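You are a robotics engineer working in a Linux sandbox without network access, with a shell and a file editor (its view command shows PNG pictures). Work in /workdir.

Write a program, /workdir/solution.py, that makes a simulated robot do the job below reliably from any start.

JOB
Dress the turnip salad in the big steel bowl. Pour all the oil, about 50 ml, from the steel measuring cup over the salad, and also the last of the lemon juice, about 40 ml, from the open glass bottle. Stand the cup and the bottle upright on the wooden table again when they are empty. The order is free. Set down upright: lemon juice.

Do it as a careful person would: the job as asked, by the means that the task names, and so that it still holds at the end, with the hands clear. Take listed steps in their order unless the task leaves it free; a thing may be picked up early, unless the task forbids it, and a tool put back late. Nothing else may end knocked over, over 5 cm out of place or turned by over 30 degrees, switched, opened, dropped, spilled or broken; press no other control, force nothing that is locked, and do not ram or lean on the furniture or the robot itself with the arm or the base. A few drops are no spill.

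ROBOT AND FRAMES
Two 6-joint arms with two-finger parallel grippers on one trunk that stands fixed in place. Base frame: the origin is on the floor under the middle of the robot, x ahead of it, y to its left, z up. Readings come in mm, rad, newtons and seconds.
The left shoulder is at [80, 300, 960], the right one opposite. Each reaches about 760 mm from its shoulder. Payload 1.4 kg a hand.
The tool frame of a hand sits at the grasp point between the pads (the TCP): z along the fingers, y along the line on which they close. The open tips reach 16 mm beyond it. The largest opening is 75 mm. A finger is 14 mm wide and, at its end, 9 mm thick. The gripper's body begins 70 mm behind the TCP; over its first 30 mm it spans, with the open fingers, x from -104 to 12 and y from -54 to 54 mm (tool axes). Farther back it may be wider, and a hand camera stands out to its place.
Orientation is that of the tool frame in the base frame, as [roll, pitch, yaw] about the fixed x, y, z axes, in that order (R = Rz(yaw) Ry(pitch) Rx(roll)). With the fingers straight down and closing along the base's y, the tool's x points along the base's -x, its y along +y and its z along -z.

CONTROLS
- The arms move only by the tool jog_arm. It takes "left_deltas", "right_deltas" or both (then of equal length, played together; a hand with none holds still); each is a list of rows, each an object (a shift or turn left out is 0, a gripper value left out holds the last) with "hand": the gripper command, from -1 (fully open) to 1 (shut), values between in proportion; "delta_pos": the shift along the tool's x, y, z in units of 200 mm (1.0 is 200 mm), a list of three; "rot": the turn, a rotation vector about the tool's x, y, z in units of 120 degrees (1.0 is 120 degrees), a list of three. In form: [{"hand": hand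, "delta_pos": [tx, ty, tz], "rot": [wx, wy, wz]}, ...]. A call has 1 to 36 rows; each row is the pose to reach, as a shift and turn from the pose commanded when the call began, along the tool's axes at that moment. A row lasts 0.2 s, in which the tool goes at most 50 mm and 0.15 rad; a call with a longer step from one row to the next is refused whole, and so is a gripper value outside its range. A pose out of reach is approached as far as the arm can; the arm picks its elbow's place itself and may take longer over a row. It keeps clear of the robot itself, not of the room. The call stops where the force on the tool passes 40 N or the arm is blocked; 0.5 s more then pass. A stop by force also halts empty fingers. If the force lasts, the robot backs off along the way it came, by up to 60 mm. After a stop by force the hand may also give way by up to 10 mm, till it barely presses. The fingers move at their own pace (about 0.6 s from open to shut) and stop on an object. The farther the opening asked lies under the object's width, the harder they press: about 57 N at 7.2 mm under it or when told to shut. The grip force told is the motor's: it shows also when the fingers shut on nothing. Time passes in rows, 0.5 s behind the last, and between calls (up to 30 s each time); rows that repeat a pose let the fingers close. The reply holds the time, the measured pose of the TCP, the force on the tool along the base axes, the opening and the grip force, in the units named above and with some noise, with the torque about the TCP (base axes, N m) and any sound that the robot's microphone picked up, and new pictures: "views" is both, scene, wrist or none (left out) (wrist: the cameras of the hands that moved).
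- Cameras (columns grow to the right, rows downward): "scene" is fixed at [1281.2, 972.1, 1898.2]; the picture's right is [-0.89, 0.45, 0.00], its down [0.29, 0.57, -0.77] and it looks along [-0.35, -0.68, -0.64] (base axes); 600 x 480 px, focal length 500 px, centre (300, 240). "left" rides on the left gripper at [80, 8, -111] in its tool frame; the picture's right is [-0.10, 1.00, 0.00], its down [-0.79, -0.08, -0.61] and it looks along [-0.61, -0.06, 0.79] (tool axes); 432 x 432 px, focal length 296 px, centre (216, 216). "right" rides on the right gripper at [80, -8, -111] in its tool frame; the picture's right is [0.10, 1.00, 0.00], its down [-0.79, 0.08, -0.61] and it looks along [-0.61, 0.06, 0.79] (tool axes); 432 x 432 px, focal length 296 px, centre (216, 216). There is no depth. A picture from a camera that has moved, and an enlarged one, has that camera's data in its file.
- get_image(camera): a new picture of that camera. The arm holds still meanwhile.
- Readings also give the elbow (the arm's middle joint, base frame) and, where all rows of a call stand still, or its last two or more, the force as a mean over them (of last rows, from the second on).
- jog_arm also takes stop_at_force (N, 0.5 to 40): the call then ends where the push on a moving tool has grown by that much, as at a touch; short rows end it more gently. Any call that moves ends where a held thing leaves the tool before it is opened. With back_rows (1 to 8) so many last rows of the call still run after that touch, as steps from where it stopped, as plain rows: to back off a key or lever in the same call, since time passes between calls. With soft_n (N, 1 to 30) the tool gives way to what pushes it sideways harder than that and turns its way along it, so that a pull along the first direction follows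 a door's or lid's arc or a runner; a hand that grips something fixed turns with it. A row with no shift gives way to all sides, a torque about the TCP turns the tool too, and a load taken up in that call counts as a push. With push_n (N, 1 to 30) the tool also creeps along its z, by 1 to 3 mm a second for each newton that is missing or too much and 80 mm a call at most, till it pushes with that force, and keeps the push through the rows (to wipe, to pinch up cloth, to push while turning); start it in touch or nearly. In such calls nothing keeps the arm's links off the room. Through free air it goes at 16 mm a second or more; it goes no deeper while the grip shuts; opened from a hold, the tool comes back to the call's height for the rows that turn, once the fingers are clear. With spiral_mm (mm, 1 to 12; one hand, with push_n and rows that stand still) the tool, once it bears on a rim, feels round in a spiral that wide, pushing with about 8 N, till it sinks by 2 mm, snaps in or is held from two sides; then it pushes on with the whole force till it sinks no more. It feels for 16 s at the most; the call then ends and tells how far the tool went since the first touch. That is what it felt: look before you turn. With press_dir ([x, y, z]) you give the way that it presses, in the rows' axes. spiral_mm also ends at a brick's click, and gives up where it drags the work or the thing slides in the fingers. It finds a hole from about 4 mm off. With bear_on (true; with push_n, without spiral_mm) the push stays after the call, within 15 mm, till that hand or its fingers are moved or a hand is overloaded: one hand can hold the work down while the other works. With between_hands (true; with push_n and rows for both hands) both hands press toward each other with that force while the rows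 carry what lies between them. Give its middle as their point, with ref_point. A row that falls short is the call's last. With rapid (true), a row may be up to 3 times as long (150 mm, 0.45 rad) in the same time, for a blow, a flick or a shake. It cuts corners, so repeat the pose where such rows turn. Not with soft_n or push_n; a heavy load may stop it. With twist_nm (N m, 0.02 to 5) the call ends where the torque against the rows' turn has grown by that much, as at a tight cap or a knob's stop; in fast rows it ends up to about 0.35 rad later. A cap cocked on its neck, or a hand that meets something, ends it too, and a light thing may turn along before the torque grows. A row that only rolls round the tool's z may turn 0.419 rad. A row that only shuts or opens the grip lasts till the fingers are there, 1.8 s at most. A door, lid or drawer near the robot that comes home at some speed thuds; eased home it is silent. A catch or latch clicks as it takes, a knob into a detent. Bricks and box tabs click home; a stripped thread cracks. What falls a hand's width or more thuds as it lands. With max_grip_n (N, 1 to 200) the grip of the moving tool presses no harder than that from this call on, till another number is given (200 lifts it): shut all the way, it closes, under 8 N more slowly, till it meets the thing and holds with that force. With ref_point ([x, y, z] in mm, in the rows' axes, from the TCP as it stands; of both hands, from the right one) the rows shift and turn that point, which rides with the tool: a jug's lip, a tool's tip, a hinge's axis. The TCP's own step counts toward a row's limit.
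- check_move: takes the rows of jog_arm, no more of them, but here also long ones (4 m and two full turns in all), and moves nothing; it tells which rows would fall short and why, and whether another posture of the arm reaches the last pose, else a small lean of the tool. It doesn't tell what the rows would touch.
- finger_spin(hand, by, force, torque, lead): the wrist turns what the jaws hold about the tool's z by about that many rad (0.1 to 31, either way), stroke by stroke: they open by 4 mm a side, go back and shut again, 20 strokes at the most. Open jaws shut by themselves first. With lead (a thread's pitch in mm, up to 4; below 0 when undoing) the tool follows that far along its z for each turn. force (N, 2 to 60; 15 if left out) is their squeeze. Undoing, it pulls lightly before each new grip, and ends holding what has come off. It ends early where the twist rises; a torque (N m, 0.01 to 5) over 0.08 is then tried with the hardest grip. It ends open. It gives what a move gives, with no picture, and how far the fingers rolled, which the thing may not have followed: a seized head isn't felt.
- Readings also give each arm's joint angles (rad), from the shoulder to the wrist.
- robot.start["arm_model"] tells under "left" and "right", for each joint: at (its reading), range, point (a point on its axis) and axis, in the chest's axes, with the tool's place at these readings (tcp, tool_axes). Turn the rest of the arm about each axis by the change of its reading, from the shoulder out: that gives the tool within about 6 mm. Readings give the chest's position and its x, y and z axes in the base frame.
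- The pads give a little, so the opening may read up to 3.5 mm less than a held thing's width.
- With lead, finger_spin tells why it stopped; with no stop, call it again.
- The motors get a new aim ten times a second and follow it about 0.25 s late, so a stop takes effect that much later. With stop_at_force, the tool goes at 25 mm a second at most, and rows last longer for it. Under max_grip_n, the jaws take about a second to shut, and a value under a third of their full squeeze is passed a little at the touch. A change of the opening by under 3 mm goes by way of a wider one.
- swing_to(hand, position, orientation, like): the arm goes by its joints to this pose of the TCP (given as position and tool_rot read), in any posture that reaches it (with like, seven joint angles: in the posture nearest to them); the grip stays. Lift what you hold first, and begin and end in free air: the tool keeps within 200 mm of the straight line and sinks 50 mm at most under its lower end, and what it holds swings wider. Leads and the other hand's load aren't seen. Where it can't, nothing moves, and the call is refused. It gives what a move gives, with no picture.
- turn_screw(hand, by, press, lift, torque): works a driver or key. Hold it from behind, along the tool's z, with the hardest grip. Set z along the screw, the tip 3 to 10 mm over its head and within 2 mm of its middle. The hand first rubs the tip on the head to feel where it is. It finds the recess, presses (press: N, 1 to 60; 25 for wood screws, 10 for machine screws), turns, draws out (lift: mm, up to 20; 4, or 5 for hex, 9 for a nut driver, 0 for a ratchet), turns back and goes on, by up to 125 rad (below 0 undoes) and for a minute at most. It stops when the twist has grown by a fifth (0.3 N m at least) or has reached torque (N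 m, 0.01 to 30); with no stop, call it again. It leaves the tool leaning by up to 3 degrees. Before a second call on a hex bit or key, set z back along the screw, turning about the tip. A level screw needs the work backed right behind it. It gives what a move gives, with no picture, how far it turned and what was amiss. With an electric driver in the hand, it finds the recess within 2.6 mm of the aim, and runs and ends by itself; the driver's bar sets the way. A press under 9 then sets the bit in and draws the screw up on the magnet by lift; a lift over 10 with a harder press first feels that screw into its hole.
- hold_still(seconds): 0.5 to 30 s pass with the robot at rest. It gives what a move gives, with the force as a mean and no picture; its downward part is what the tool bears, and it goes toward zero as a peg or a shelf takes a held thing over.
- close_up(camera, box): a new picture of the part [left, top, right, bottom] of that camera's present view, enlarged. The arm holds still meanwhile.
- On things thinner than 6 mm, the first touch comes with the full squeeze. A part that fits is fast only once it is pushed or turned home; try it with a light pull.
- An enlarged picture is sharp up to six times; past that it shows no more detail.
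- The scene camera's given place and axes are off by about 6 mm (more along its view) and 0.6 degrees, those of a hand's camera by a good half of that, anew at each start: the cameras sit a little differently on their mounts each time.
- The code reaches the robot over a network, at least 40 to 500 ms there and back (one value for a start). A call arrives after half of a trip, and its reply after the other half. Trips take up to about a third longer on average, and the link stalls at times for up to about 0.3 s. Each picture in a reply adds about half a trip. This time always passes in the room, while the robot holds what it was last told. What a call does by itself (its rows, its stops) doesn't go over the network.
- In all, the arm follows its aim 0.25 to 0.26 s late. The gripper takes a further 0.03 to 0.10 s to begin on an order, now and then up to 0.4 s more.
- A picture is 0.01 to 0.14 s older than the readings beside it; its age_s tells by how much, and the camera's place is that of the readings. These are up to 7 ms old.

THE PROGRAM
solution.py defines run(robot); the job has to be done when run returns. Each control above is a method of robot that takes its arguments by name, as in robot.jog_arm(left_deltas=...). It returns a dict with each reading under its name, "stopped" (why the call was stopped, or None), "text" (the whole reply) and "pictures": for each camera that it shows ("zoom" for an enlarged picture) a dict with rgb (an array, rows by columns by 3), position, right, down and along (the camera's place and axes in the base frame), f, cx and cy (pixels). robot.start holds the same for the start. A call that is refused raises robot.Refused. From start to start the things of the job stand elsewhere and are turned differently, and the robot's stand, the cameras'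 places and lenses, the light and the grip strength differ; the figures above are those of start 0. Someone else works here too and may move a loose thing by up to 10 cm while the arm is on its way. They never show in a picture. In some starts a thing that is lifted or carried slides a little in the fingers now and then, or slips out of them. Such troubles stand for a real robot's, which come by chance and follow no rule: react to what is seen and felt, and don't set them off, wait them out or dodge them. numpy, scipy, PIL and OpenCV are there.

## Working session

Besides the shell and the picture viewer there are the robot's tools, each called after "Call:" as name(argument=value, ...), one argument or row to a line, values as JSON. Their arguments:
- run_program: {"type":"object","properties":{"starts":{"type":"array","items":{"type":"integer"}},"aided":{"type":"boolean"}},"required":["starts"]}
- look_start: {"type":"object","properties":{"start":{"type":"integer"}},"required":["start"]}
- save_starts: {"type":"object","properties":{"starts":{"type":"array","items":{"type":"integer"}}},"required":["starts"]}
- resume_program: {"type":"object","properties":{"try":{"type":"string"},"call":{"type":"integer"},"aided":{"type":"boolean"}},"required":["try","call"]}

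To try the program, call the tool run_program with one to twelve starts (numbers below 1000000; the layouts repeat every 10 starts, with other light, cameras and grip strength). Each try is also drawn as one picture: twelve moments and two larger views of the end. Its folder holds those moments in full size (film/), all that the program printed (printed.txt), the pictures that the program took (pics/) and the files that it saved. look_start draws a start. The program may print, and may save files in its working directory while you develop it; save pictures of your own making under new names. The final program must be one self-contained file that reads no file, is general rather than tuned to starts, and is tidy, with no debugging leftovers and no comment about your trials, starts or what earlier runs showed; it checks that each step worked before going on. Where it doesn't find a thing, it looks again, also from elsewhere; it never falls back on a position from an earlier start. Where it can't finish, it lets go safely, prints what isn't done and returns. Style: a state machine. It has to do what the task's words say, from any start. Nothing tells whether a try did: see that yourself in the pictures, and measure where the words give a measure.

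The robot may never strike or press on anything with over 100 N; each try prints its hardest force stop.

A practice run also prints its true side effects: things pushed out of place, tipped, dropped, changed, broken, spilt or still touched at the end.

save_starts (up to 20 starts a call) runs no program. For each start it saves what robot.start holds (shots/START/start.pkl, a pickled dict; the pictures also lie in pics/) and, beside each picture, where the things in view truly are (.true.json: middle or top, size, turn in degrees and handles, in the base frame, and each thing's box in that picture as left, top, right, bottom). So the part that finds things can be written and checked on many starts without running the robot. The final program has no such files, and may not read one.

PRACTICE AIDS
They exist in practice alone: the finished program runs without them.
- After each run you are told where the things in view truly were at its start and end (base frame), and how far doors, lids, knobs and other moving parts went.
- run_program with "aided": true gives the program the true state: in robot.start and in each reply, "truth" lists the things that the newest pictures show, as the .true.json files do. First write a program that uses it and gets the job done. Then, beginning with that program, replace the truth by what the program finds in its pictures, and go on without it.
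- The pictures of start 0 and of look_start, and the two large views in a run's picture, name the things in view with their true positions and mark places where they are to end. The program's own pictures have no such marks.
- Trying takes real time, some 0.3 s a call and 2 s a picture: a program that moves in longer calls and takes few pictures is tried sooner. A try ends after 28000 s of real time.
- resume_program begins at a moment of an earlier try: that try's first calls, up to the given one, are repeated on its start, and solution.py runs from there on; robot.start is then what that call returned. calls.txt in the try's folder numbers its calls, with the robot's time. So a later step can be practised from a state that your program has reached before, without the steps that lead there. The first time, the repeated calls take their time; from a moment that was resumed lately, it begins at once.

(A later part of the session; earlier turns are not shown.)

View /workdir/v/a.png

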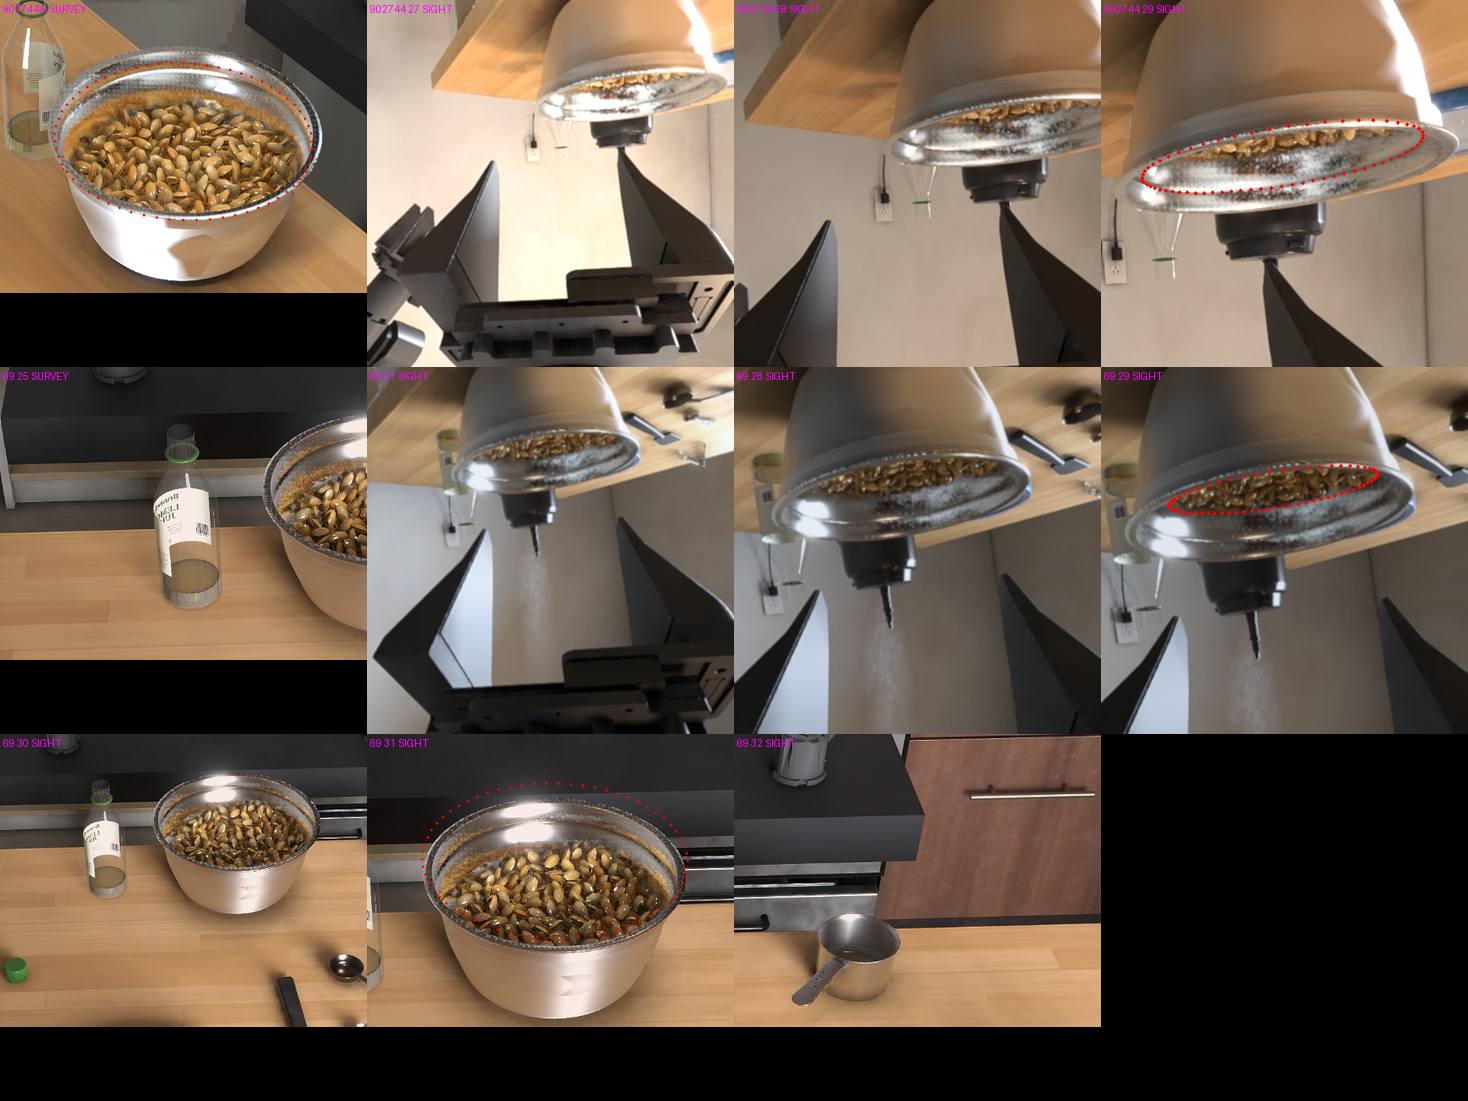

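```bash
cd /workdir/dev; ls; wc -l p*.py; cat build.sh
```

```text
aided1.py
build.sh
camerr.pkl
collect.py
core.py
data.py
explore2.py
k.py
kin.py
lg.py
m1.py
m2.py
m3.py
m4.py
mont.py
o1.txt
old
p1_model.py
p2_plan.py
p3_vision.py
p3b_find.py
p4_arm.py
p5_job.py
show.py
spy.py
spy2.py
st.py
t2.py
t3.py
t_bot.py
t_empty.py
t_false.py
t_find.py
t_fit.py
t_fit2.py
t_fit3.py
t_gap.py
t_held.py
t_l4.py
t_lean.py
t_moved.py
t_occ.py
t_one.py
t_over.py
t_plan.py
t_rand.py
t_ring.py
t_show.py
t_smoke.py
t_spare.py
t_track.py
vis.py
w1.py
w2.py
  339 p1_model.py
  284 p2_plan.py
  155 p3_vision.py
  246 p3b_find.py
  125 p4_arm.py
  397 p5_job.py
 1546 total
#!/bin/sh
# build.sh [dev [CUP|BOTTLE]]
cd /workdir/dev
cat p1_model.py p2_plan.py p3_vision.py p3b_find.py p4_arm.py p5_job.py > ../solution.py
[ "$1" = dev ] && cat spy2.py >> ../solution.py
[ -n "$2" ] && echo "ONLY = $2" >> ../solution.py
python -m py_compile ../solution.py && rm -rf ../__pycache__ && wc -l ../solution.py
```

```bash
cd /workdir/dev; cat p3_vision.py
```

```text
# ---------------------------------------------------------------- seeing

class View:
    """A picture with its camera. For a hand's camera, the part that the fingers may cover counts as unseen."""

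    def __init__(self, picture, arm=None, shift=0.0):
        self.pose = np.asarray(picture['position']) + shift, np.c_[picture['right'], picture['down'], picture['along']]
        self.focal, self.centre = picture['f'], np.array([picture['cx'], picture['cy']])
        self.rgb = np.ascontiguousarray(picture['rgb'], np.float32) / 255
        self.size = np.array(self.rgb.shape[1::-1])
        self.free = np.ones(self.rgb.shape[:2], np.float32)
        self.lean_slack = rad(4) if arm else rad(0.5)
        if arm:
            self.free *= arm.in_view(100 * self.rays(1))
        self.fields = {}

    def rays(self, step):
        u, v = np.meshgrid(*[(np.arange(0.5, n, step) - c) / self.focal for n, c in zip(self.size, self.centre)])
        return np.dstack([u, v, np.ones_like(u)])

    def points_at_height(self, z, step, up=UP):
        """Where a grid of pixels meets a level plane, if up is how the vertical appears."""
        rays = self.rays(step).reshape(-1, 3) @ self.pose[1].T
        along = (z - self.pose[0][2]) / np.where(np.abs(rays @ up) < 0.02, np.inf, rays @ up)
        return (self.pose[0] + along[:, None] * rays)[along > 0]

    def project(self, points):
        local = (points - self.pose[0]) @ self.pose[1]
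        return self.centre + self.focal * local[..., :2] / np.maximum(local[..., 2:], 1.0)

    def pixels_per_mm(self, point):
        return self.focal / max((point - self.pose[0]) @ self.pose[1][:, 2], 30.0)

    @staticmethod
    def sample(image, pixels):
        flat = (pixels - 0.5).astype(np.float32).reshape(-1, pixels.shape[-2], 2)
        parts = [cv2.remap(image, flat[i:i + 30000], None, cv2.INTER_LINEAR) for i in range(0, len(flat), 30000)]
        return np.concatenate(parts).reshape(pixels.shape[:-1] + image.shape[2:])

    def at(self, image, pose, points):
        return self.sample(image, self.project(place(pose, points)))

    def average(self, image, pose, points):
        """The image's mean over those of the points that are in view."""
        pixels = self.project(place(pose, points))
        seen = self.sample(self.free, pixels)
        return (self.sample(image, pixels) * seen).sum(-1) / np.maximum(seen.sum(-1), len(points) / 6)

    @cached_property
    def gradients(self):
        lab = cv2.GaussianBlur(cv2.cvtColor(self.rgb, cv2.COLOR_RGB2Lab) * np.float32([1, 1.5, 1.5]), (0, 0), 1.0)
        return cv2.Scharr(lab, -1, 1, 0) / 32, cv2.Scharr(lab, -1, 0, 1) / 32

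    @cached_property
    def warmth(self):
        """About 0 for steel, and well above it for wood, salad and oil."""
        red, _, blue = cv2.split(cv2.GaussianBlur(self.rgb, (0, 0), 1.0))
        return (red - blue) / (red + blue + 0.1)

    @cached_property
    def steel(self):
        """From 0 to 1: how much greyer than the table's wood each pixel is."""
        wood = max(np.percentile(self.warmth[self.free > 0], 75), 0.2)
        return ramp(self.warmth / wood, 0.9, 0.55)

    @cached_property
    def salad(self):
        """From 0 to 1: how yellow and full of edges it is round each pixel."""
        gx, gy = self.gradients
        busy = cv2.GaussianBlur(np.hypot(gx[..., 0], gy[..., 0]), (0, 0), 3)
        return ramp(busy, 1.0, 2.5) * ramp(self.warmth, 0.15, 0.3)

    @cached_property
    def yellowness(self):
        """Above 0 for oil and juice, below it for the redder wood."""
        red, green, blue = cv2.split(cv2.GaussianBlur(self.rgb, (0, 0), 1.0))
        return (2 * green - red - blue) / (red + green + blue + 0.1)

    @cached_property
    def greenness(self):
        red, green, blue = cv2.split(cv2.GaussianBlur(self.rgb, (0, 0), 0.6))
        return (green - np.maximum(red, blue)) / (red + green + blue + 0.15)

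    def edges(self, spread):
        """The edges' directions as doubled angles, scaled by the contrast nearby and spread over so many pixels."""
        if spread not in self.fields:
            gx, gy = self.gradients
            power = (gx * gx + gy * gy).sum(-1)
            scale = np.sqrt(power + 1e-6) * (np.sqrt(cv2.GaussianBlur(power, (0, 0), 5)) + 1.0)
            field = np.dstack([(gx * gx - gy * gy).sum(-1), 2 * (gx * gy).sum(-1)]) * (self.free / scale)[..., None]
            self.fields[spread] = cv2.GaussianBlur(field, (0, 0), spread) * float(np.sqrt(1 + spread ** 2 / 2))
        return self.fields[spread]

    def trace(self, pose, outline):
        """The pixels of an outline's points, and its normals there."""
        pixels = self.project(place(pose, outline[0]))
        ahead = unit(self.project(place(pose, outline[0] + outline[1])) - pixels)
        return pixels, ahead[..., ::-1] * [-1, 1]

    def edge_strength(self, pixels, normals, spread):
        field, nx, ny = self.sample(self.edges(spread), pixels), normals[..., 0], normals[..., 1]
        return field[..., 0] * (nx * nx - ny * ny) + field[..., 1] * 2 * nx * ny

    def match(self, pose, outline, spread, least_seen=0.7):
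        """How much of the outline's visible part lies on edges, from about 0 to 1."""
        pixels, normals = self.trace(pose, outline)
        seen = np.maximum(self.sample(self.free, pixels).mean(-1), least_seen)
        return np.tanh(self.edge_strength(pixels, normals, spread)).mean(-1) / seen

    def snap(self, poses, outline, width, height, height_slack):
        """Draw the poses onto the edges within width pixels of the outline, and toward standing on the table."""
        position, R = poses
        stiffness = np.diag(np.array([300, 300, 300, self.lean_slack, self.lean_slack, 1.0]) ** -2.0)
        for width in np.geomspace(max(width, 2.5), 2.5, 10):
            pixels, normals = self.trace((position, R), outline)
            offsets = np.linspace(-width, width, 15)
            across = pixels[..., None, :] + offsets[:, None] * normals[..., None, :]
            strength = np.maximum(self.edge_strength(across, normals[..., None, :], 0.7 if width < 9 else 1.5), 0)
            pull = strength ** 3 * np.exp(-2.5 * (offsets / width) ** 2) + 1e-4
            miss = (pull * offsets).sum(-1) / pull.sum(-1)
            weight = np.tanh(3 * pull.max(-1)) / (1 + (2.5 * miss / width) ** 2) / (0.5 * width) ** 2
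            points = place((position, R), outline[0])
            local = (points - self.pose[0]) @ self.pose[1]
            depth = np.maximum(local[..., 2:], 1.0)
            slope = np.concatenate([normals, -(normals * local[..., :2]).sum(-1, keepdims=True) / depth], -1)
            slope = slope @ self.pose[1].T * self.focal / depth
            J = np.concatenate([slope, np.cross(points - position[:, None], slope)], -1)
            up, away = R[..., 2], position - self.pose[0]
            J = np.concatenate([J, np.c_[up, np.cross(up, away)][:, None]], 1)
            miss = np.c_[miss, height - self.pose[0][2] - (away * up).sum(-1)]
            weight = np.c_[weight, np.full(len(up), height_slack ** -2.0)]
            target = np.einsum('kni,kn->ki', J, weight * miss) - np.c_[0 * up, np.cross(UP, up)] @ stiffness
            step = np.linalg.solve(np.einsum('kni,kn,knj->kij', J, weight, J) + stiffness, target[..., None])[..., 0]
            position, R = position + step[:, :3], Rotation.from_rotvec(step[:, 3:]).as_matrix() @ R
        return position, R


def hoop(radius, z, n):
    """An outline is a pair: points, and short steps along the line from each."""
    points = circle(radius, z, n)
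    return points, np.cross(UP, points) * 0.1 / radius


def polyline(corners, n):
    corners = np.asarray(corners, float)
    length = np.r_[0, np.cumsum(np.linalg.norm(np.diff(corners, axis=0), axis=1))]
    s = (np.arange(n) + 0.5) / n * length[-1]
    here, ahead = [np.stack([np.interp(t, length, c) for c in corners.T], -1) for t in (s, s + 0.1)]
    return here, ahead - here


def disc(radius, z):
    return np.concatenate([circle(radius * k / 3, z, 6 * k) for k in (1, 2, 3)])
```

```bash
cd /workdir/dev; cat p3b_find.py
```

```text
class Appearance:
    """How a thing shows in pictures: a level circle to search for, further outlines, and its colours."""
    radius = height = 0.0
    details = ()
    surroundings = None                 # points that an enlarged picture of it should take in
    enough = enough_by_hand = 1.0       # the least scores for a sighting by the scene camera and by a hand's

    def __init__(self):
        self.circle = hoop(self.radius, self.height, 64)
        self.outline = join(self.circle, *self.details)

    def colours(self, view, poses):
        """From 0 to 1: how well the colours fit."""
        raise NotImplementedError

    def turned(self, view, poses):
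        """The poses, turned about their own z so that the details fit."""
        return poses

    def score(self, view, poses, spread):
        return view.match(poses, self.circle, spread) * self.colours(view, poses)

    def top(self, pose):
        return pose[0] + self.height * pose[1][:, 2]

    def spread(self, view, foot):
        return float(np.clip(np.round(self.radius * view.pixels_per_mm(foot + self.height * UP) / 14), 1, 8))

    @staticmethod
    def fine(spread):
        return max(0.7, spread / 4)

    def search(self, view, near, reach):
        """The likeliest poses within reach of a place on the table, best first, each with its score."""
        spread = self.spread(view, near)
        across = unit(np.cross(near - view.pose[0], UP))
        guesses = []
        for nod in (-1.3, 0, 1.3) if view.lean_slack > rad(1) else (0,):
            R = Rotation.from_rotvec(nod * view.lean_slack * across).as_matrix()
            feet = view.points_at_height(near[2] + self.height, 1.5 * spread, R[:, 2]) - self.height * R[:, 2]
            feet = feet[np.linalg.norm((feet - near)[:, :2], axis=1) < reach]
            guesses.append((feet, np.tile(R, (len(feet), 1, 1))))
        poses = join(*guesses)
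        if not len(poses[0]):
            return []
        score = view.match(poses, pick(self.circle, slice(0, None, 4)), spread) + self.colours(view, poses)
        poses = pick(poses, best_apart(poses[0], score, self.radius / 3, 12))
        poses = view.snap(poses, self.circle, 3 * spread, near[2], 15)
        poses = view.snap(self.turned(view, poses), self.outline, 2 * spread, near[2], 15)
        return self.ranked(view, poses, spread, near[2])

    def ranked(self, view, poses, spread, height):
        fine = self.fine(spread)
        score = self.score(view, poses, fine)
        above_table = view.pose[0][2] + ((poses[0] - view.pose[0]) * poses[1][..., 2]).sum(-1) - height
        rank = score * (0.5 + view.match(poses, self.outline, fine)) * (1 - 0.2 * ramp(np.abs(above_table), 25, 60))
        return [(pick(poses, i), score[i]) for i in best_apart(poses[0], rank, 2 * self.radius, 4)]

    def refit(self, view, pose, height):
        """The best fit round about the pose, and its score: parts of an outline may have caught on wrong edges."""
        random, spread = np.random.default_rng(0), self.spread(view, pose[0])
        for _ in range(2):
            top = self.top(pose)
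            lean = Rotation.from_rotvec(random.normal(0, 0.8 * view.lean_slack, (3000, 3)) * [1, 1, 0]).as_matrix()
            deeper = (top - view.pose[0]) * random.normal(0, 0.09, (3000, 1))
            tops = top + deeper + random.normal(0, self.radius / 10, (3000, 3))
            poses = tops + rotate(lean, pose[0] - top), lean @ pose[1]
            rough = view.match(poses, self.outline, max(spread / 2, 1.5))
            poses = join(pick(pose, None), pick(poses, best_apart(poses[0], rough, self.radius / 8, 16)))
            pose, score = self.ranked(view, view.snap(poses, self.outline, 1.5 * spread, height, 15), spread, height)[0]
        return pose, score

    def track(self, view, guess, slack):
        """The pose close to the guess that fits a picture from nearby, which may show only a part, and its score."""
        random = np.random.default_rng(0)
        middle = guess[0] + self.grip_point @ guess[1].T
        lean = Rotation.from_rotvec(random.normal(0, view.lean_slack * min(slack / 12, 1), (6000, 3))).as_matrix()
        poses = middle + random.normal(0, slack, (6000, 3)) + rotate(lean, guess[0] - middle), lean @ guess[1]
        poses = self.facing(view, poses)
        poses = pick(poses, best_apart(poses[0], self.close_score(view, poses, 4.0), 2.0, 32))
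        poses = view.snap(poses, self.close_outline, 14, guess[0][2], 25)
        score = self.close_score(view, poses, 1.0)
        astray = np.linalg.norm(place(poses, self.grip_point[None])[:, 0] - middle, axis=1) / slack
        best = np.argmax(score - 0.004 * astray ** 2)
        return pick(poses, best), score[best]

    def facing(self, view, poses):
        return poses


class BowlLook(Appearance):
    radius, height = BOWL.radius, BOWL.height - 1.5
    details = (hoop(113, BOWL.height - 1, 48),)
    surroundings = circle(160, height, 12)
    enough, enough_by_hand = 0.5, 0.62

    def colours(self, view, poses):
        return ramp(view.average(view.salad, poses, disc(70, self.height - 10)), 0.05, 0.25)


class CupLook(Appearance):
    radius, height = 39.3, 51.5
    handle = polyline([(x, y, HANDLE_HEIGHT) for x, y in (
        (48, 8.2), (80, 8.2), (100, 9.2), (115, 10.1), (121, 8.3), (124.5, 4), (125.3, 0),
        (124.5, -4), (121, -8.3), (115, -10.1), (100, -9.2), (80, -8.2), (48, -8.2))], 48)
    details = (handle,)
    close_outline = join(hoop(radius, height, 64), handle)
    grip_point = CUP.grip_point
    surroundings = circle(150, height, 12)
    enough, enough_by_hand, enough_close = 0.6, 0.75, 0.5
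    empty_below = 0.012

    def colours(self, view, poses):
        return ramp(view.average(view.steel, poses, disc(32, self.height)), 0.1, 0.45)

    def handle_score(self, view, poses, spread):
        blade = np.array([(x, y, HANDLE_HEIGHT) for x in range(52, 120, 11) for y in (-4, 4)])
        return view.match(poses, self.handle, spread) * (0.5 + 0.5 * view.average(view.steel, poses, blade))

    def turned(self, view, poses):
        R = poses[1][:, None] @ turn('z', rad(np.arange(0, 360, 1.5)))
        score = self.handle_score(view, (poses[0][:, None], R), min(self.spread(view, poses[0][0]), 3.0))
        return poses[0], R[np.arange(len(R)), score.argmax(1)]

    def score(self, view, poses, spread):
        rim = view.match(poses, self.circle, spread) * self.colours(view, poses)
        return np.sqrt(ramp(rim, 0, 1) * ramp(self.handle_score(view, poses, spread), 0, 1))

    def close_score(self, view, poses, spread):
        return view.match(poses, self.close_outline, spread, 0.3) * self.colours(view, poses)

    def liquid(self, view, pose):
        """How much yellower the inside is low down than near the rim, as far as it shows through the opening."""
        eye = (view.pose[0] - pose[0]) @ pose[1]
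        wall = np.concatenate([circle(36, z, 48) for z in range(2, 46, 2)] + [disc(30, 2)])
        through_rim = wall + (eye - wall) * (self.height - wall[:, 2:]) / (eye[2] - wall[:, 2:])
        wall = wall[np.hypot(*through_rim[:, :2].T) < self.radius - 4]
        low, high = wall[wall[:, 2] < 12], wall[wall[:, 2] > 24]
        if len(low) < 5:
            return 0.0
        return np.median(view.at(view.yellowness, pose, low)) - np.median(view.at(view.yellowness, pose, high))


class BottleLook(Appearance):
    """The glass hardly shows, but the green ring on its neck does, and so do the label and the juice."""
    radius, height = 15.5, 165.0
    juice = join(hoop(27.3, 21, 24), hoop(27.3, 3.5, 24))
    label = join(hoop(30, 42, 24), hoop(30, 105, 24))
    details = (juice, label)
    sides = join(*[polyline([(-4, s * r, low), (-4, s * r, high)], n)
                   for s in (1, -1) for r, low, high, n in ((27, 4, 21, 8), (29.7, 25, 105, 14))])
    close_outline = join(hoop(radius, height, 32), juice, sides, hoop(30, 42, 16), hoop(30, 105, 16))
    grip_point = BOTTLE.grip_point
    surroundings = np.r_[circle(45, 0, 6), circle(45, 190, 6)]
    enough, enough_by_hand, enough_close = 0.55, 0.5, 0.38
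    empty_below = 0.016

    def colours(self, view, poses):
        inside, on, outside = [view.at(view.greenness, poses, circle(r, self.height, 12)) for r in (6, 13.8, 22)]
        return ramp(ramp(on - np.maximum(inside, outside), 0.005, 0.035).mean(-1), 0.1, 0.75)

    def facing(self, view, poses):
        toward = rotate(np.swapaxes(poses[1], 1, 2), poses[0] - view.pose[0])
        return poses[0], poses[1] @ turn('z', np.arctan2(toward[:, 1], toward[:, 0]))

    def close_score(self, view, poses, spread):
        return view.match(poses, self.close_outline, spread, 0.6)

    def liquid(self, view, pose):
        """How much yellower the foot is than the table beside it."""
        pose = pick(self.facing(view, (pose[0][None], pose[1][None])), 0)
        inside, beside = [np.stack(grid([-15, -5, 5], across, [5, 10]), -1)
                          for across in ([-12, -4, 4, 12], [-48, -40, 40, 48])]
        return np.median(view.at(view.yellowness, pose, inside)) - np.median(view.at(view.yellowness, pose, beside))


LOOKS = {BOWL: BowlLook(), CUP: CupLook(), BOTTLE: BottleLook()}


@dataclass
class Sighting:
    view: View
    apparent: tuple         # the pose that fits the picture; it leans as much as the camera's aim is off
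    stand: tuple            # the same, set level
    score: float

    def on_table(self, thing, height):
        """The stand, moved along the line of sight until it is on a table of this height."""
        ray = LOOKS[thing].top(self.stand) - self.view.pose[0]
        return shifted(self.stand, ray * (height - self.stand[0][2]) / ray[2])

    def refutes(self, thing, earlier):
        """Whether this pose fits the picture clearly better than that of an earlier sighting by the same fixed camera.
        Where a part of the thing is hidden, a pose beside the right one may fit a little better."""
        look, pose = LOOKS[thing], shifted(earlier.apparent, self.view.pose[0] - earlier.view.pose[0])
        return self.score > look.score(self.view, pick(pose, None), look.fine(look.spread(self.view, pose[0])))[0] + 0.2


def levelled(thing, apparent, pivot):
    """The pose of a standing thing that appears to lean, with the lean taken out by a turn about the pivot."""
    back = lean_of(apparent[1]).T
    return pivot + back @ (apparent[0] - pivot), back @ apparent[1] if thing is CUP else np.eye(3)


class Eyes:
    """The cameras: a hand's where an arm is named, else the scene camera."""

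    def __init__(self, robot):
        self.robot = robot
        self.scene_shift = np.zeros(3)

    def whole(self, arm):
        return View(insist(self.robot, 'get_image', camera=arm.side)['pictures'][arm.side], arm)

    def enlarged(self, whole, arm, points):
        pixels = whole.project(points)
        half = np.clip((np.ptp(pixels, axis=0) / whole.size).max() / 2, 1 / 12, 0.48) * whole.size
        middle = np.clip((pixels.min(0) + pixels.max(0)) / 2, half, whole.size - half)
        box = np.r_[middle - half, middle + half].round().astype(int).tolist()
        picture = insist(self.robot, 'close_up', camera=arm.side if arm else 'scene', box=box)['pictures']['zoom']
        return View(picture, arm, 0.0 if arm else self.scene_shift)

    def guesses(self, look, whole, arm, near, reach):
        """Poses worth a closer look. A hand's camera tries an enlarged view of the expected place first."""
        if arm:
            around = circle(look.radius + 65, 0, 8) @ whole.pose[1].T
            views = [self.enlarged(whole, arm, near + look.height * UP + around), whole]
        else:
            views = [self.enlarged(whole, arm, near + circle(reach + look.radius, look.height, 12))]
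        return [pose for view in views for pose, score in look.search(view, near, reach)[:3] if score > 0.1]

    def find(self, thing, near, reach, arm=None):
        """A sighting of the thing, standing within reach of a place on the table, or None."""
        look = LOOKS[thing]
        whole = self.whole(arm) if arm else View(self.robot.start['pictures']['scene'], shift=self.scene_shift)
        for guess in self.guesses(look, whole, arm, near, reach):
            view = self.enlarged(whole, arm, place(guess, look.surroundings))
            for pose, _ in look.search(view, np.r_[look.top(guess)[:2], near[2]], 80 + look.radius / 2)[:1]:
                pose, score = look.refit(view, pose, near[2])
                stand = levelled(thing, pose, arm.measured[0] if arm else look.top(pose))
                likely = tilt_of(pose[1]) < rad(12) and np.linalg.norm(stand[0] - near) < reach + 50
                if likely and score > (look.enough_by_hand if arm else look.enough):
                    return Sighting(view, pose, stand, score)
        return None
```

```bash
cd /workdir/dev; cat p5_job.py
```

```text
# ---------------------------------------------------------------- the job

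SURVEY_PLACES = ((560, 330), (560, 0), (560, -330))     # the middles of three circles that cover the arms' reach
SURVEY_REACH = 250
MAX_SETBACKS, MAX_POURS = 8, 3                          # for each vessel


class State(Enum):
    RAISE_HANDS = auto()
    SURVEY = auto()
    NEXT_VESSEL = auto()
    CHOOSE_ARM = auto()
    SIGHT = auto()
    APPROACH = auto()
    ALIGN = auto()
    BACK_OFF = auto()
    GRIP = auto()
    LIFT = auto()
    CARRY = auto()
    POUR = auto()
    CARRY_BACK = auto()
    SET_DOWN = auto()
    LET_GO = auto()
    INSPECT = auto()
    PARK = auto()
    DONE = auto()


@dataclass
class Chore:
    """How far the emptying of one vessel has got."""
    vessel: Vessel
    setbacks: int = 0
    pours: int = 0
    empty: bool = False
    stands: bool = False
    trouble: str = 'it was not begun'

    @property
    def hopeless(self):
        """Whether to stop trying, and only put the vessel down."""
        return self.setbacks >= MAX_SETBACKS or self.pours >= MAX_POURS

    @property
    def stuck(self):
        """Whether putting it down has failed again and again as well."""
        return self.setbacks >= 2 * MAX_SETBACKS


class Job:
    """A state machine: each state is the method of its name, which does one step, checks it and names the next."""

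    def __init__(self, robot):
        self.robot = robot
        self.eyes = Eyes(robot)
        self.arms = [Arm(robot, 'left'), Arm(robot, 'right')]
        self.table = Table(USUAL_TABLE_HEIGHT, {})
        self.chores = [Chore(CUP), Chore(BOTTLE)]
        self.waiting = list(self.chores)
        self.chore = self.arm = self.grasp = self.plan = None
        self.bowl_from_afar = None  # the scene camera's sighting of the bowl at its present place
        self.home = None            # the tool's pose at which it takes the vessel and stands it down
        self.empty_give = None      # the joints' give there without a load

    @property
    def vessel(self):
        return self.chore.vessel

    def run(self):
        state = State.RAISE_HANDS
        try:
            while state is not State.DONE:
                state = getattr(self, state.name.lower())()
        except self.robot.Refused as refusal:
            print(f'The controller goes on refusing, so the robot stays as it is: {refusal}')
        for chore in self.chores:
            if not chore.empty:
                print(f'Not done: the {chore.vessel.contents} was not seen to be all poured ({chore.trouble}).')
            if not chore.stands:
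                print(f'Not done: the {chore.vessel.name} was not seen standing on the table ({chore.trouble}).')

    # ---- helpers

    def note(self, trouble, state):
        """Count and report a setback, and go on to the state."""
        print(f'{self.vessel.name}: {trouble}')
        self.chore.trouble = trouble
        self.chore.setbacks += 1
        return state

    def holding(self):
        return self.vessel.held_width[0] <= self.arm.opening <= self.vessel.held_width[1]

    def slide(self):
        """How far the vessel has slid down in the fingers, going by their opening."""
        return 0.0 if self.holding() else np.interp(self.arm.opening, *self.vessel.slides)

    def over_home(self):
        return np.linalg.norm((self.arm.measured[0] - self.home[0])[:2]) < 25

    def arms_nearest(self, position):
        return sorted(self.arms, key=lambda arm: np.linalg.norm(arm.base - position))

    def travel(self, arm, pose):
        path = plan_travel(arm, self.table, arm.goal, pose)
        return path is not None and arm.follow(path)

    def bear(self, path):
        """Take the vessel gently along the path, as long as it is held well."""
        return self.arm.follow(path, 70.0, 0.45, rows_per_call=10, as_long_as=self.holding)

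    def look_from_above(self, arm, thing, near, reach=170):
        """Find the thing with the hand's camera, from one side after another, and note where it stands."""
        heights = [thing.height] if thing is BOWL else [thing.height, 0]
        points = near + np.concatenate([circle(thing.radius + 20, z, 8) for z in heights])
        if thing is CUP and thing in self.table.standing:
            points = np.r_[points, place(self.table.standing[CUP], CupLook.handle[0][::12])]
        for aside in (0.0, 0.7, -0.7):
            pose = plan_overview(arm, self.table, points, aside)
            if pose is not None and self.travel(arm, pose):
                sighting = self.eyes.find(thing, near, reach, arm)
                if sighting:
                    self.table.put(thing, sighting.stand)
                    return sighting
        return None

    def look_from_afar(self, thing, places, reach):
        """Find the thing near one of the places with the scene camera, and note where it stands."""
        sightings = [self.eyes.find(thing, self.table.spot(near), reach) for near in places]
        best = max(filter(None, sightings), key=lambda sighting: sighting.score, default=None)
        if best:
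            self.table.put(thing, best.on_table(thing, self.table.height))
        return best

    def search(self, thing):
        """Look all over the table for the thing, first with the scene camera, then with the hands."""
        self.table.standing.pop(thing, None)
        if self.look_from_afar(thing, SURVEY_PLACES, SURVEY_REACH):
            return True
        for near in map(self.table.spot, SURVEY_PLACES):
            arm = self.arms_nearest(near)[0]
            sighting = self.look_from_above(arm, thing, near, SURVEY_REACH)
            self.travel(arm, arm.rest())
            if sighting:
                return True
        return False

    def glance_at(self, *things):
        """Bring the known places of the things up to date, as far as the scene camera shows them."""
        for thing in things:
            if thing in self.table.standing:
                self.look_from_afar(thing, [self.table.standing[thing][0]], 130)

    def watch_bowl(self):
        """Bring the bowl's place up to date with the scene camera; tells whether it has moved enough to matter."""
        before = self.table.bowl
        sighting = self.eyes.find(BOWL, before, 130)
        if sighting and (not self.bowl_from_afar or sighting.refutes(BOWL, self.bowl_from_afar)):
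            self.bowl_from_afar = sighting
            self.table.put(BOWL, sighting.on_table(BOWL, self.table.height))
        return np.linalg.norm(self.table.bowl - before) > 15

    def sight_thing(self, thing):
        """Find the thing with the hand's camera where it was last seen, or else wherever a search turns it up."""
        sighting = self.look_from_above(self.arm, thing, self.table.standing[thing][0])
        if not sighting and self.search(thing):
            sighting = self.look_from_above(self.arm, thing, self.table.standing[thing][0])
        return sighting

    def sight_vessel(self):
        """Find the vessel, and note whether it stands and whether the pouring has left it empty."""
        sighting, look = self.sight_thing(self.vessel), LOOKS[self.vessel]
        self.chore.stands = bool(sighting)
        if sighting and self.chore.pours:
            self.chore.empty = look.liquid(sighting.view, sighting.apparent) < look.empty_below
        return sighting

    def leaning_grasp(self, lean):
        """The tool's pose for the grasp, with as much of the hand's error of aim made up for as the joints allow."""
        position, R = compose(self.table.standing[self.vessel], self.grasp.tool)
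        spin = Rotation.from_matrix(lean).as_rotvec()
        stops = position + np.r_[self.grasp.approach, [0 * UP, LIFT * UP]]
        for share in (1.0, 0.75, 0.5, 0.25, 0.0):
            leaning = Rotation.from_rotvec(share * spin).as_matrix() @ R
            if self.arm.joints((stops, leaning))[1].min() > JOINT_ROOM:
                break
        return position, leaning

    def after_mishap(self):
        """What to do when a move with the vessel has ended early: it is never let go of in the air."""
        if self.arm.opening < SHUT_WIDTH:
            return self.note('it slipped out of the fingers', State.LET_GO)
        trouble = 'the arm did not get where it should' if self.holding() else 'it has slid in the fingers'
        return self.note(trouble, State.SET_DOWN if self.over_home() else State.CARRY_BACK)

    # ---- states

    def raise_hands(self):
        """Take both hands up, clear of the table and out of the scene camera's way."""
        for arm in self.arms:
            up = arm.aimed(arm.goal[0] + [-10, 0, 105], rad(5))
            path = join(line(arm.goal, up), arm.swing_path(up, arm.rest()))
            if not (arm.follow(path) or self.travel(arm, arm.rest())):
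                print(f'The {arm.side} hand could not be raised above the table.')
                return State.DONE
        return State.SURVEY

    def survey(self):
        """Find the bowl, the cup and the bottle."""
        sighting = self.bowl_from_afar = self.look_from_afar(BOWL, SURVEY_PLACES, SURVEY_REACH)
        if sighting:
            self.eyes.scene_shift[2] = np.clip(self.table.height - sighting.stand[0][2], -40, 40)
            self.table.put(BOWL, sighting.stand)
            self.table.set_height(sighting.stand[0][2] + self.eyes.scene_shift[2])
        for thing in (BOWL, CUP, BOTTLE):
            if thing not in self.table.standing:
                self.search(thing)
        return State.NEXT_VESSEL

    def next_vessel(self):
        """Begin on the next vessel, if one is left."""
        if not self.waiting:
            return State.DONE
        self.chore = self.waiting.pop(0)
        for thing in (BOWL, self.vessel):
            if thing not in self.table.standing and not self.search(thing):
                return self.note(f'the {thing.name} was not found', State.NEXT_VESSEL)
        self.arm = None
        return State.CHOOSE_ARM

    def choose_arm(self):
        """Take the nearer arm, unless only the other one can pour the vessel."""
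        arms = self.arms_nearest(self.table.standing[self.vessel][0])
        able = next((arm for arm in arms if plan_grasp(arm, self.table, self.vessel)), arms[0])
        if self.arm and self.arm is not able and not self.travel(self.arm, self.arm.rest()):
            return self.note('the hand did not get out of the way', State.SIGHT)
        self.arm = able
        return State.SIGHT

    def sight(self):
        """Measure the places of the bowl and the vessel with the hand's camera, and set the scene camera by it."""
        if self.chore.hopeless:
            return State.PARK
        if not self.sight_thing(BOWL):
            return self.note('the bowl was not found', State.PARK)
        from_afar = self.eyes.find(BOWL, self.table.bowl, 130)
        if from_afar:
            self.bowl_from_afar = from_afar
            self.eyes.scene_shift += self.table.bowl - from_afar.on_table(BOWL, self.table.height)[0]
        self.glance_at(CUP, BOTTLE)
        if not self.sight_vessel():
            return self.note('it was not found', State.PARK)
        return State.PARK if self.chore.empty else State.APPROACH

    def approach(self):
        """Plan the grasp and bring the open hand near."""
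        self.grasp = plan_grasp(self.arm, self.table, self.vessel)
        if not self.grasp:
            return self.note('no grasp was found from which it can be poured', State.CHOOSE_ARM)
        self.home = self.leaning_grasp(np.eye(3))
        if not self.travel(self.arm, shifted(self.home, self.grasp.approach[0])):
            return self.note('the hand did not get to it', State.SIGHT)
        self.watch_bowl()
        way_in = shifted(self.home, np.r_[self.grasp.approach, [0 * UP]])
        if self.table.clearance(*self.arm.balls(way_in, OPEN_WIDTH), skip=self.vessel).min() < 0:
            return self.note('the bowl has got in the way', State.SIGHT)
        return State.ALIGN

    def align(self):
        """Go in by stages, and correct the grasp by a picture at each until the corrections are small."""
        arm, vessel, look = self.arm, self.vessel, LOOKS[self.vessel]
        lean, slack = np.eye(3), 14.0
        for offset in self.grasp.approach:
            for _ in range(4):
                if not (arm.go(shifted(self.home, offset), speed=80.0) and arm.settle(within=3.0)):
                    return self.note('the hand was held up on its way in', State.BACK_OFF)
                tool, stand = arm.measured[0], self.table.standing[vessel]
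                guess = tool + lean @ (stand[0] - tool), lean @ stand[1]
                apparent, score = look.track(self.eyes.whole(arm), guess, slack)
                found = levelled(vessel, apparent, tool)
                if (score < look.enough_close or np.linalg.norm(found[0] - stand[0]) > 3.5 * slack
                        or angle_between(found[1], stand[1]) > rad(15) or tilt_of(apparent[1]) > rad(11)):
                    return self.note('it is not where it was seen', State.BACK_OFF)
                self.eyes.scene_shift[2] += found[0][2] - self.table.height
                self.table.set_height(found[0][2])
                self.table.put(vessel, (found[0], stand[1]))
                lean, slack = lean_of(apparent[1]), 7.0
                before, self.home = self.home, self.leaning_grasp(lean)
                if np.linalg.norm(self.home[0] - before[0]) < 6 and angle_between(self.home[1], before[1]) < rad(4):
                    break
            else:
                return self.note('the pictures of it do not agree', State.BACK_OFF)
        return State.GRIP

    def back_off(self):
        """Leave the way the hand came, to look again."""
        self.arm.go(shifted(self.home, self.grasp.approach[0]), speed=70.0)
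        self.glance_at(self.vessel)
        return State.SIGHT

    def grip(self):
        """Shut the fingers on the vessel; their opening tells whether they have it."""
        arm = self.arm
        if not (arm.follow(through(arm.goal, shifted(self.home, self.grasp.approach[-1]), self.home), speed=50.0)
                and arm.settle()):
            return self.note('the hand was held up on its way in', State.LET_GO)
        self.empty_give, self.plan = arm.give(arm.measured), None
        arm.grip(shut=True)
        return State.LIFT if self.holding() else self.note('the fingers missed it', State.LET_GO)

    def lift(self):
        """Raise the vessel straight off the table."""
        self.chore.stands = False
        lifted = self.bear(line(self.arm.goal, shifted(self.home, LIFT * UP))) and self.arm.settle(10.0, self.holding)
        return State.CARRY if lifted and self.holding() else self.after_mishap()

    def carry(self):
        """Bring the vessel over the bowl and tip it to just short of flowing, with an eye on the bowl."""
        arm, vessel = self.arm, self.vessel
        self.watch_bowl()
        plan = plan_pour(arm, self.table, vessel, self.grasp.hold, arm.goal)
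        if plan is None:
            return self.note('no way was found to pour it', State.CARRY_BACK)
        self.plan = plan
        for leg in (plan.carry, plan.tipping(self.grasp.hold, 0, vessel.flow_tilt - rad(10))):
            if not (self.bear(leg) and arm.on_track()):
                return self.after_mishap()
            if self.watch_bowl():
                return self.note('the bowl has moved', State.CARRY_BACK if self.chore.hopeless else State.CARRY)
        return State.POUR

    def pour(self):
        """Tip the vessel slowly, let it drain, and right it again over the bowl."""
        arm, vessel, tip = self.arm, self.vessel, self.plan.tip
        tipped = arm.follow(self.plan.tipping(self.grasp.hold, vessel.flow_tilt - rad(10), np.pi), 70.0, 0.22,
                            rows_per_call=10, as_long_as=lambda: arm.opening >= vessel.pouring_width and arm.on_track())
        if tipped:
            insist(self.robot, 'hold_still', seconds=vessel.drain_seconds)
            self.chore.pours += 1
        reached = np.argmin(angle_between(tip[1], arm.goal[1]))
        upright = arm.follow(backward(pick(tip, slice(reached + 1))), 110.0, 0.5, rows_per_call=12)
        return State.CARRY_BACK if tipped and upright and arm.opening >= vessel.pouring_width else self.after_mishap()

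    def carry_back(self):
        """Bring the vessel to just above its place, the higher the farther it has slid."""
        arm, slide = self.arm, self.slide()
        self.watch_bowl()
        hold = compose(self.grasp.hold, (-slide * UP, np.eye(3)))
        way = plan_return(arm, self.table, self.vessel, hold, shifted(self.home, slide * UP), arm.goal)
        if way:
            self.home, path = shifted(way[0], -slide * UP), way[1]
        else:
            came = self.plan.carry if self.plan else pick(arm.goal, None)
            reached = np.argmin(np.linalg.norm(came[0] - arm.goal[0], axis=1))
            path = shifted(backward(pick(came, slice(reached + 1))), slide * UP)
        there = arm.follow(path, 90.0, 0.45, rows_per_call=12, as_long_as=lambda: self.slide() < slide + 10)
        if arm.opening >= SHUT_WIDTH and (there and self.over_home() or self.chore.stuck):
            return State.SET_DOWN
        return self.after_mishap()

    def set_down(self):
        """Lower the vessel until the table bears it."""
        arm = self.arm
        height = min(arm.measured[0][2] - self.home[0][2], self.slide() + LIFT - 10)
        arm.go(shifted(self.home, height * UP), speed=50.0)
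        touched = arm.lower_to_touch(self.home[0][2] - 25)
        arm.relax(self.empty_give)
        self.table.put(self.vessel, levelled(self.vessel, compose(self.home, self.grasp.hold), self.home[0]))
        return State.LET_GO if touched else self.note('the table was not felt under it', State.LET_GO)

    def let_go(self):
        """Open the fingers and draw the hand away."""
        arm = self.arm
        arm.grip(shut=False)
        if arm.opening < OPEN_WIDTH - 5:
            return self.note('the fingers did not open', State.DONE if self.chore.stuck else State.LET_GO)
        away = through(arm.goal, *[shifted(arm.goal, offset) for offset in self.grasp.approach[::-1]])
        in_reach = np.cumprod(arm.joints(away)[1] > 0).sum()
        arm.follow(pick(away, slice(max(in_reach, 1))), speed=70.0)
        return State.INSPECT if self.chore.pours or self.chore.hopeless else State.SIGHT

    def inspect(self):
        """See that the vessel stands upright and is empty."""
        if not self.sight_vessel():
            return self.note('it was not found again', State.PARK)
        return State.PARK if self.chore.empty else self.note('something still shows in it', State.SIGHT)

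    def park(self):
        """Take the hand up and away."""
        self.travel(self.arm, self.arm.rest())
        return State.NEXT_VESSEL


def run(robot):
    Job(robot).run()
```

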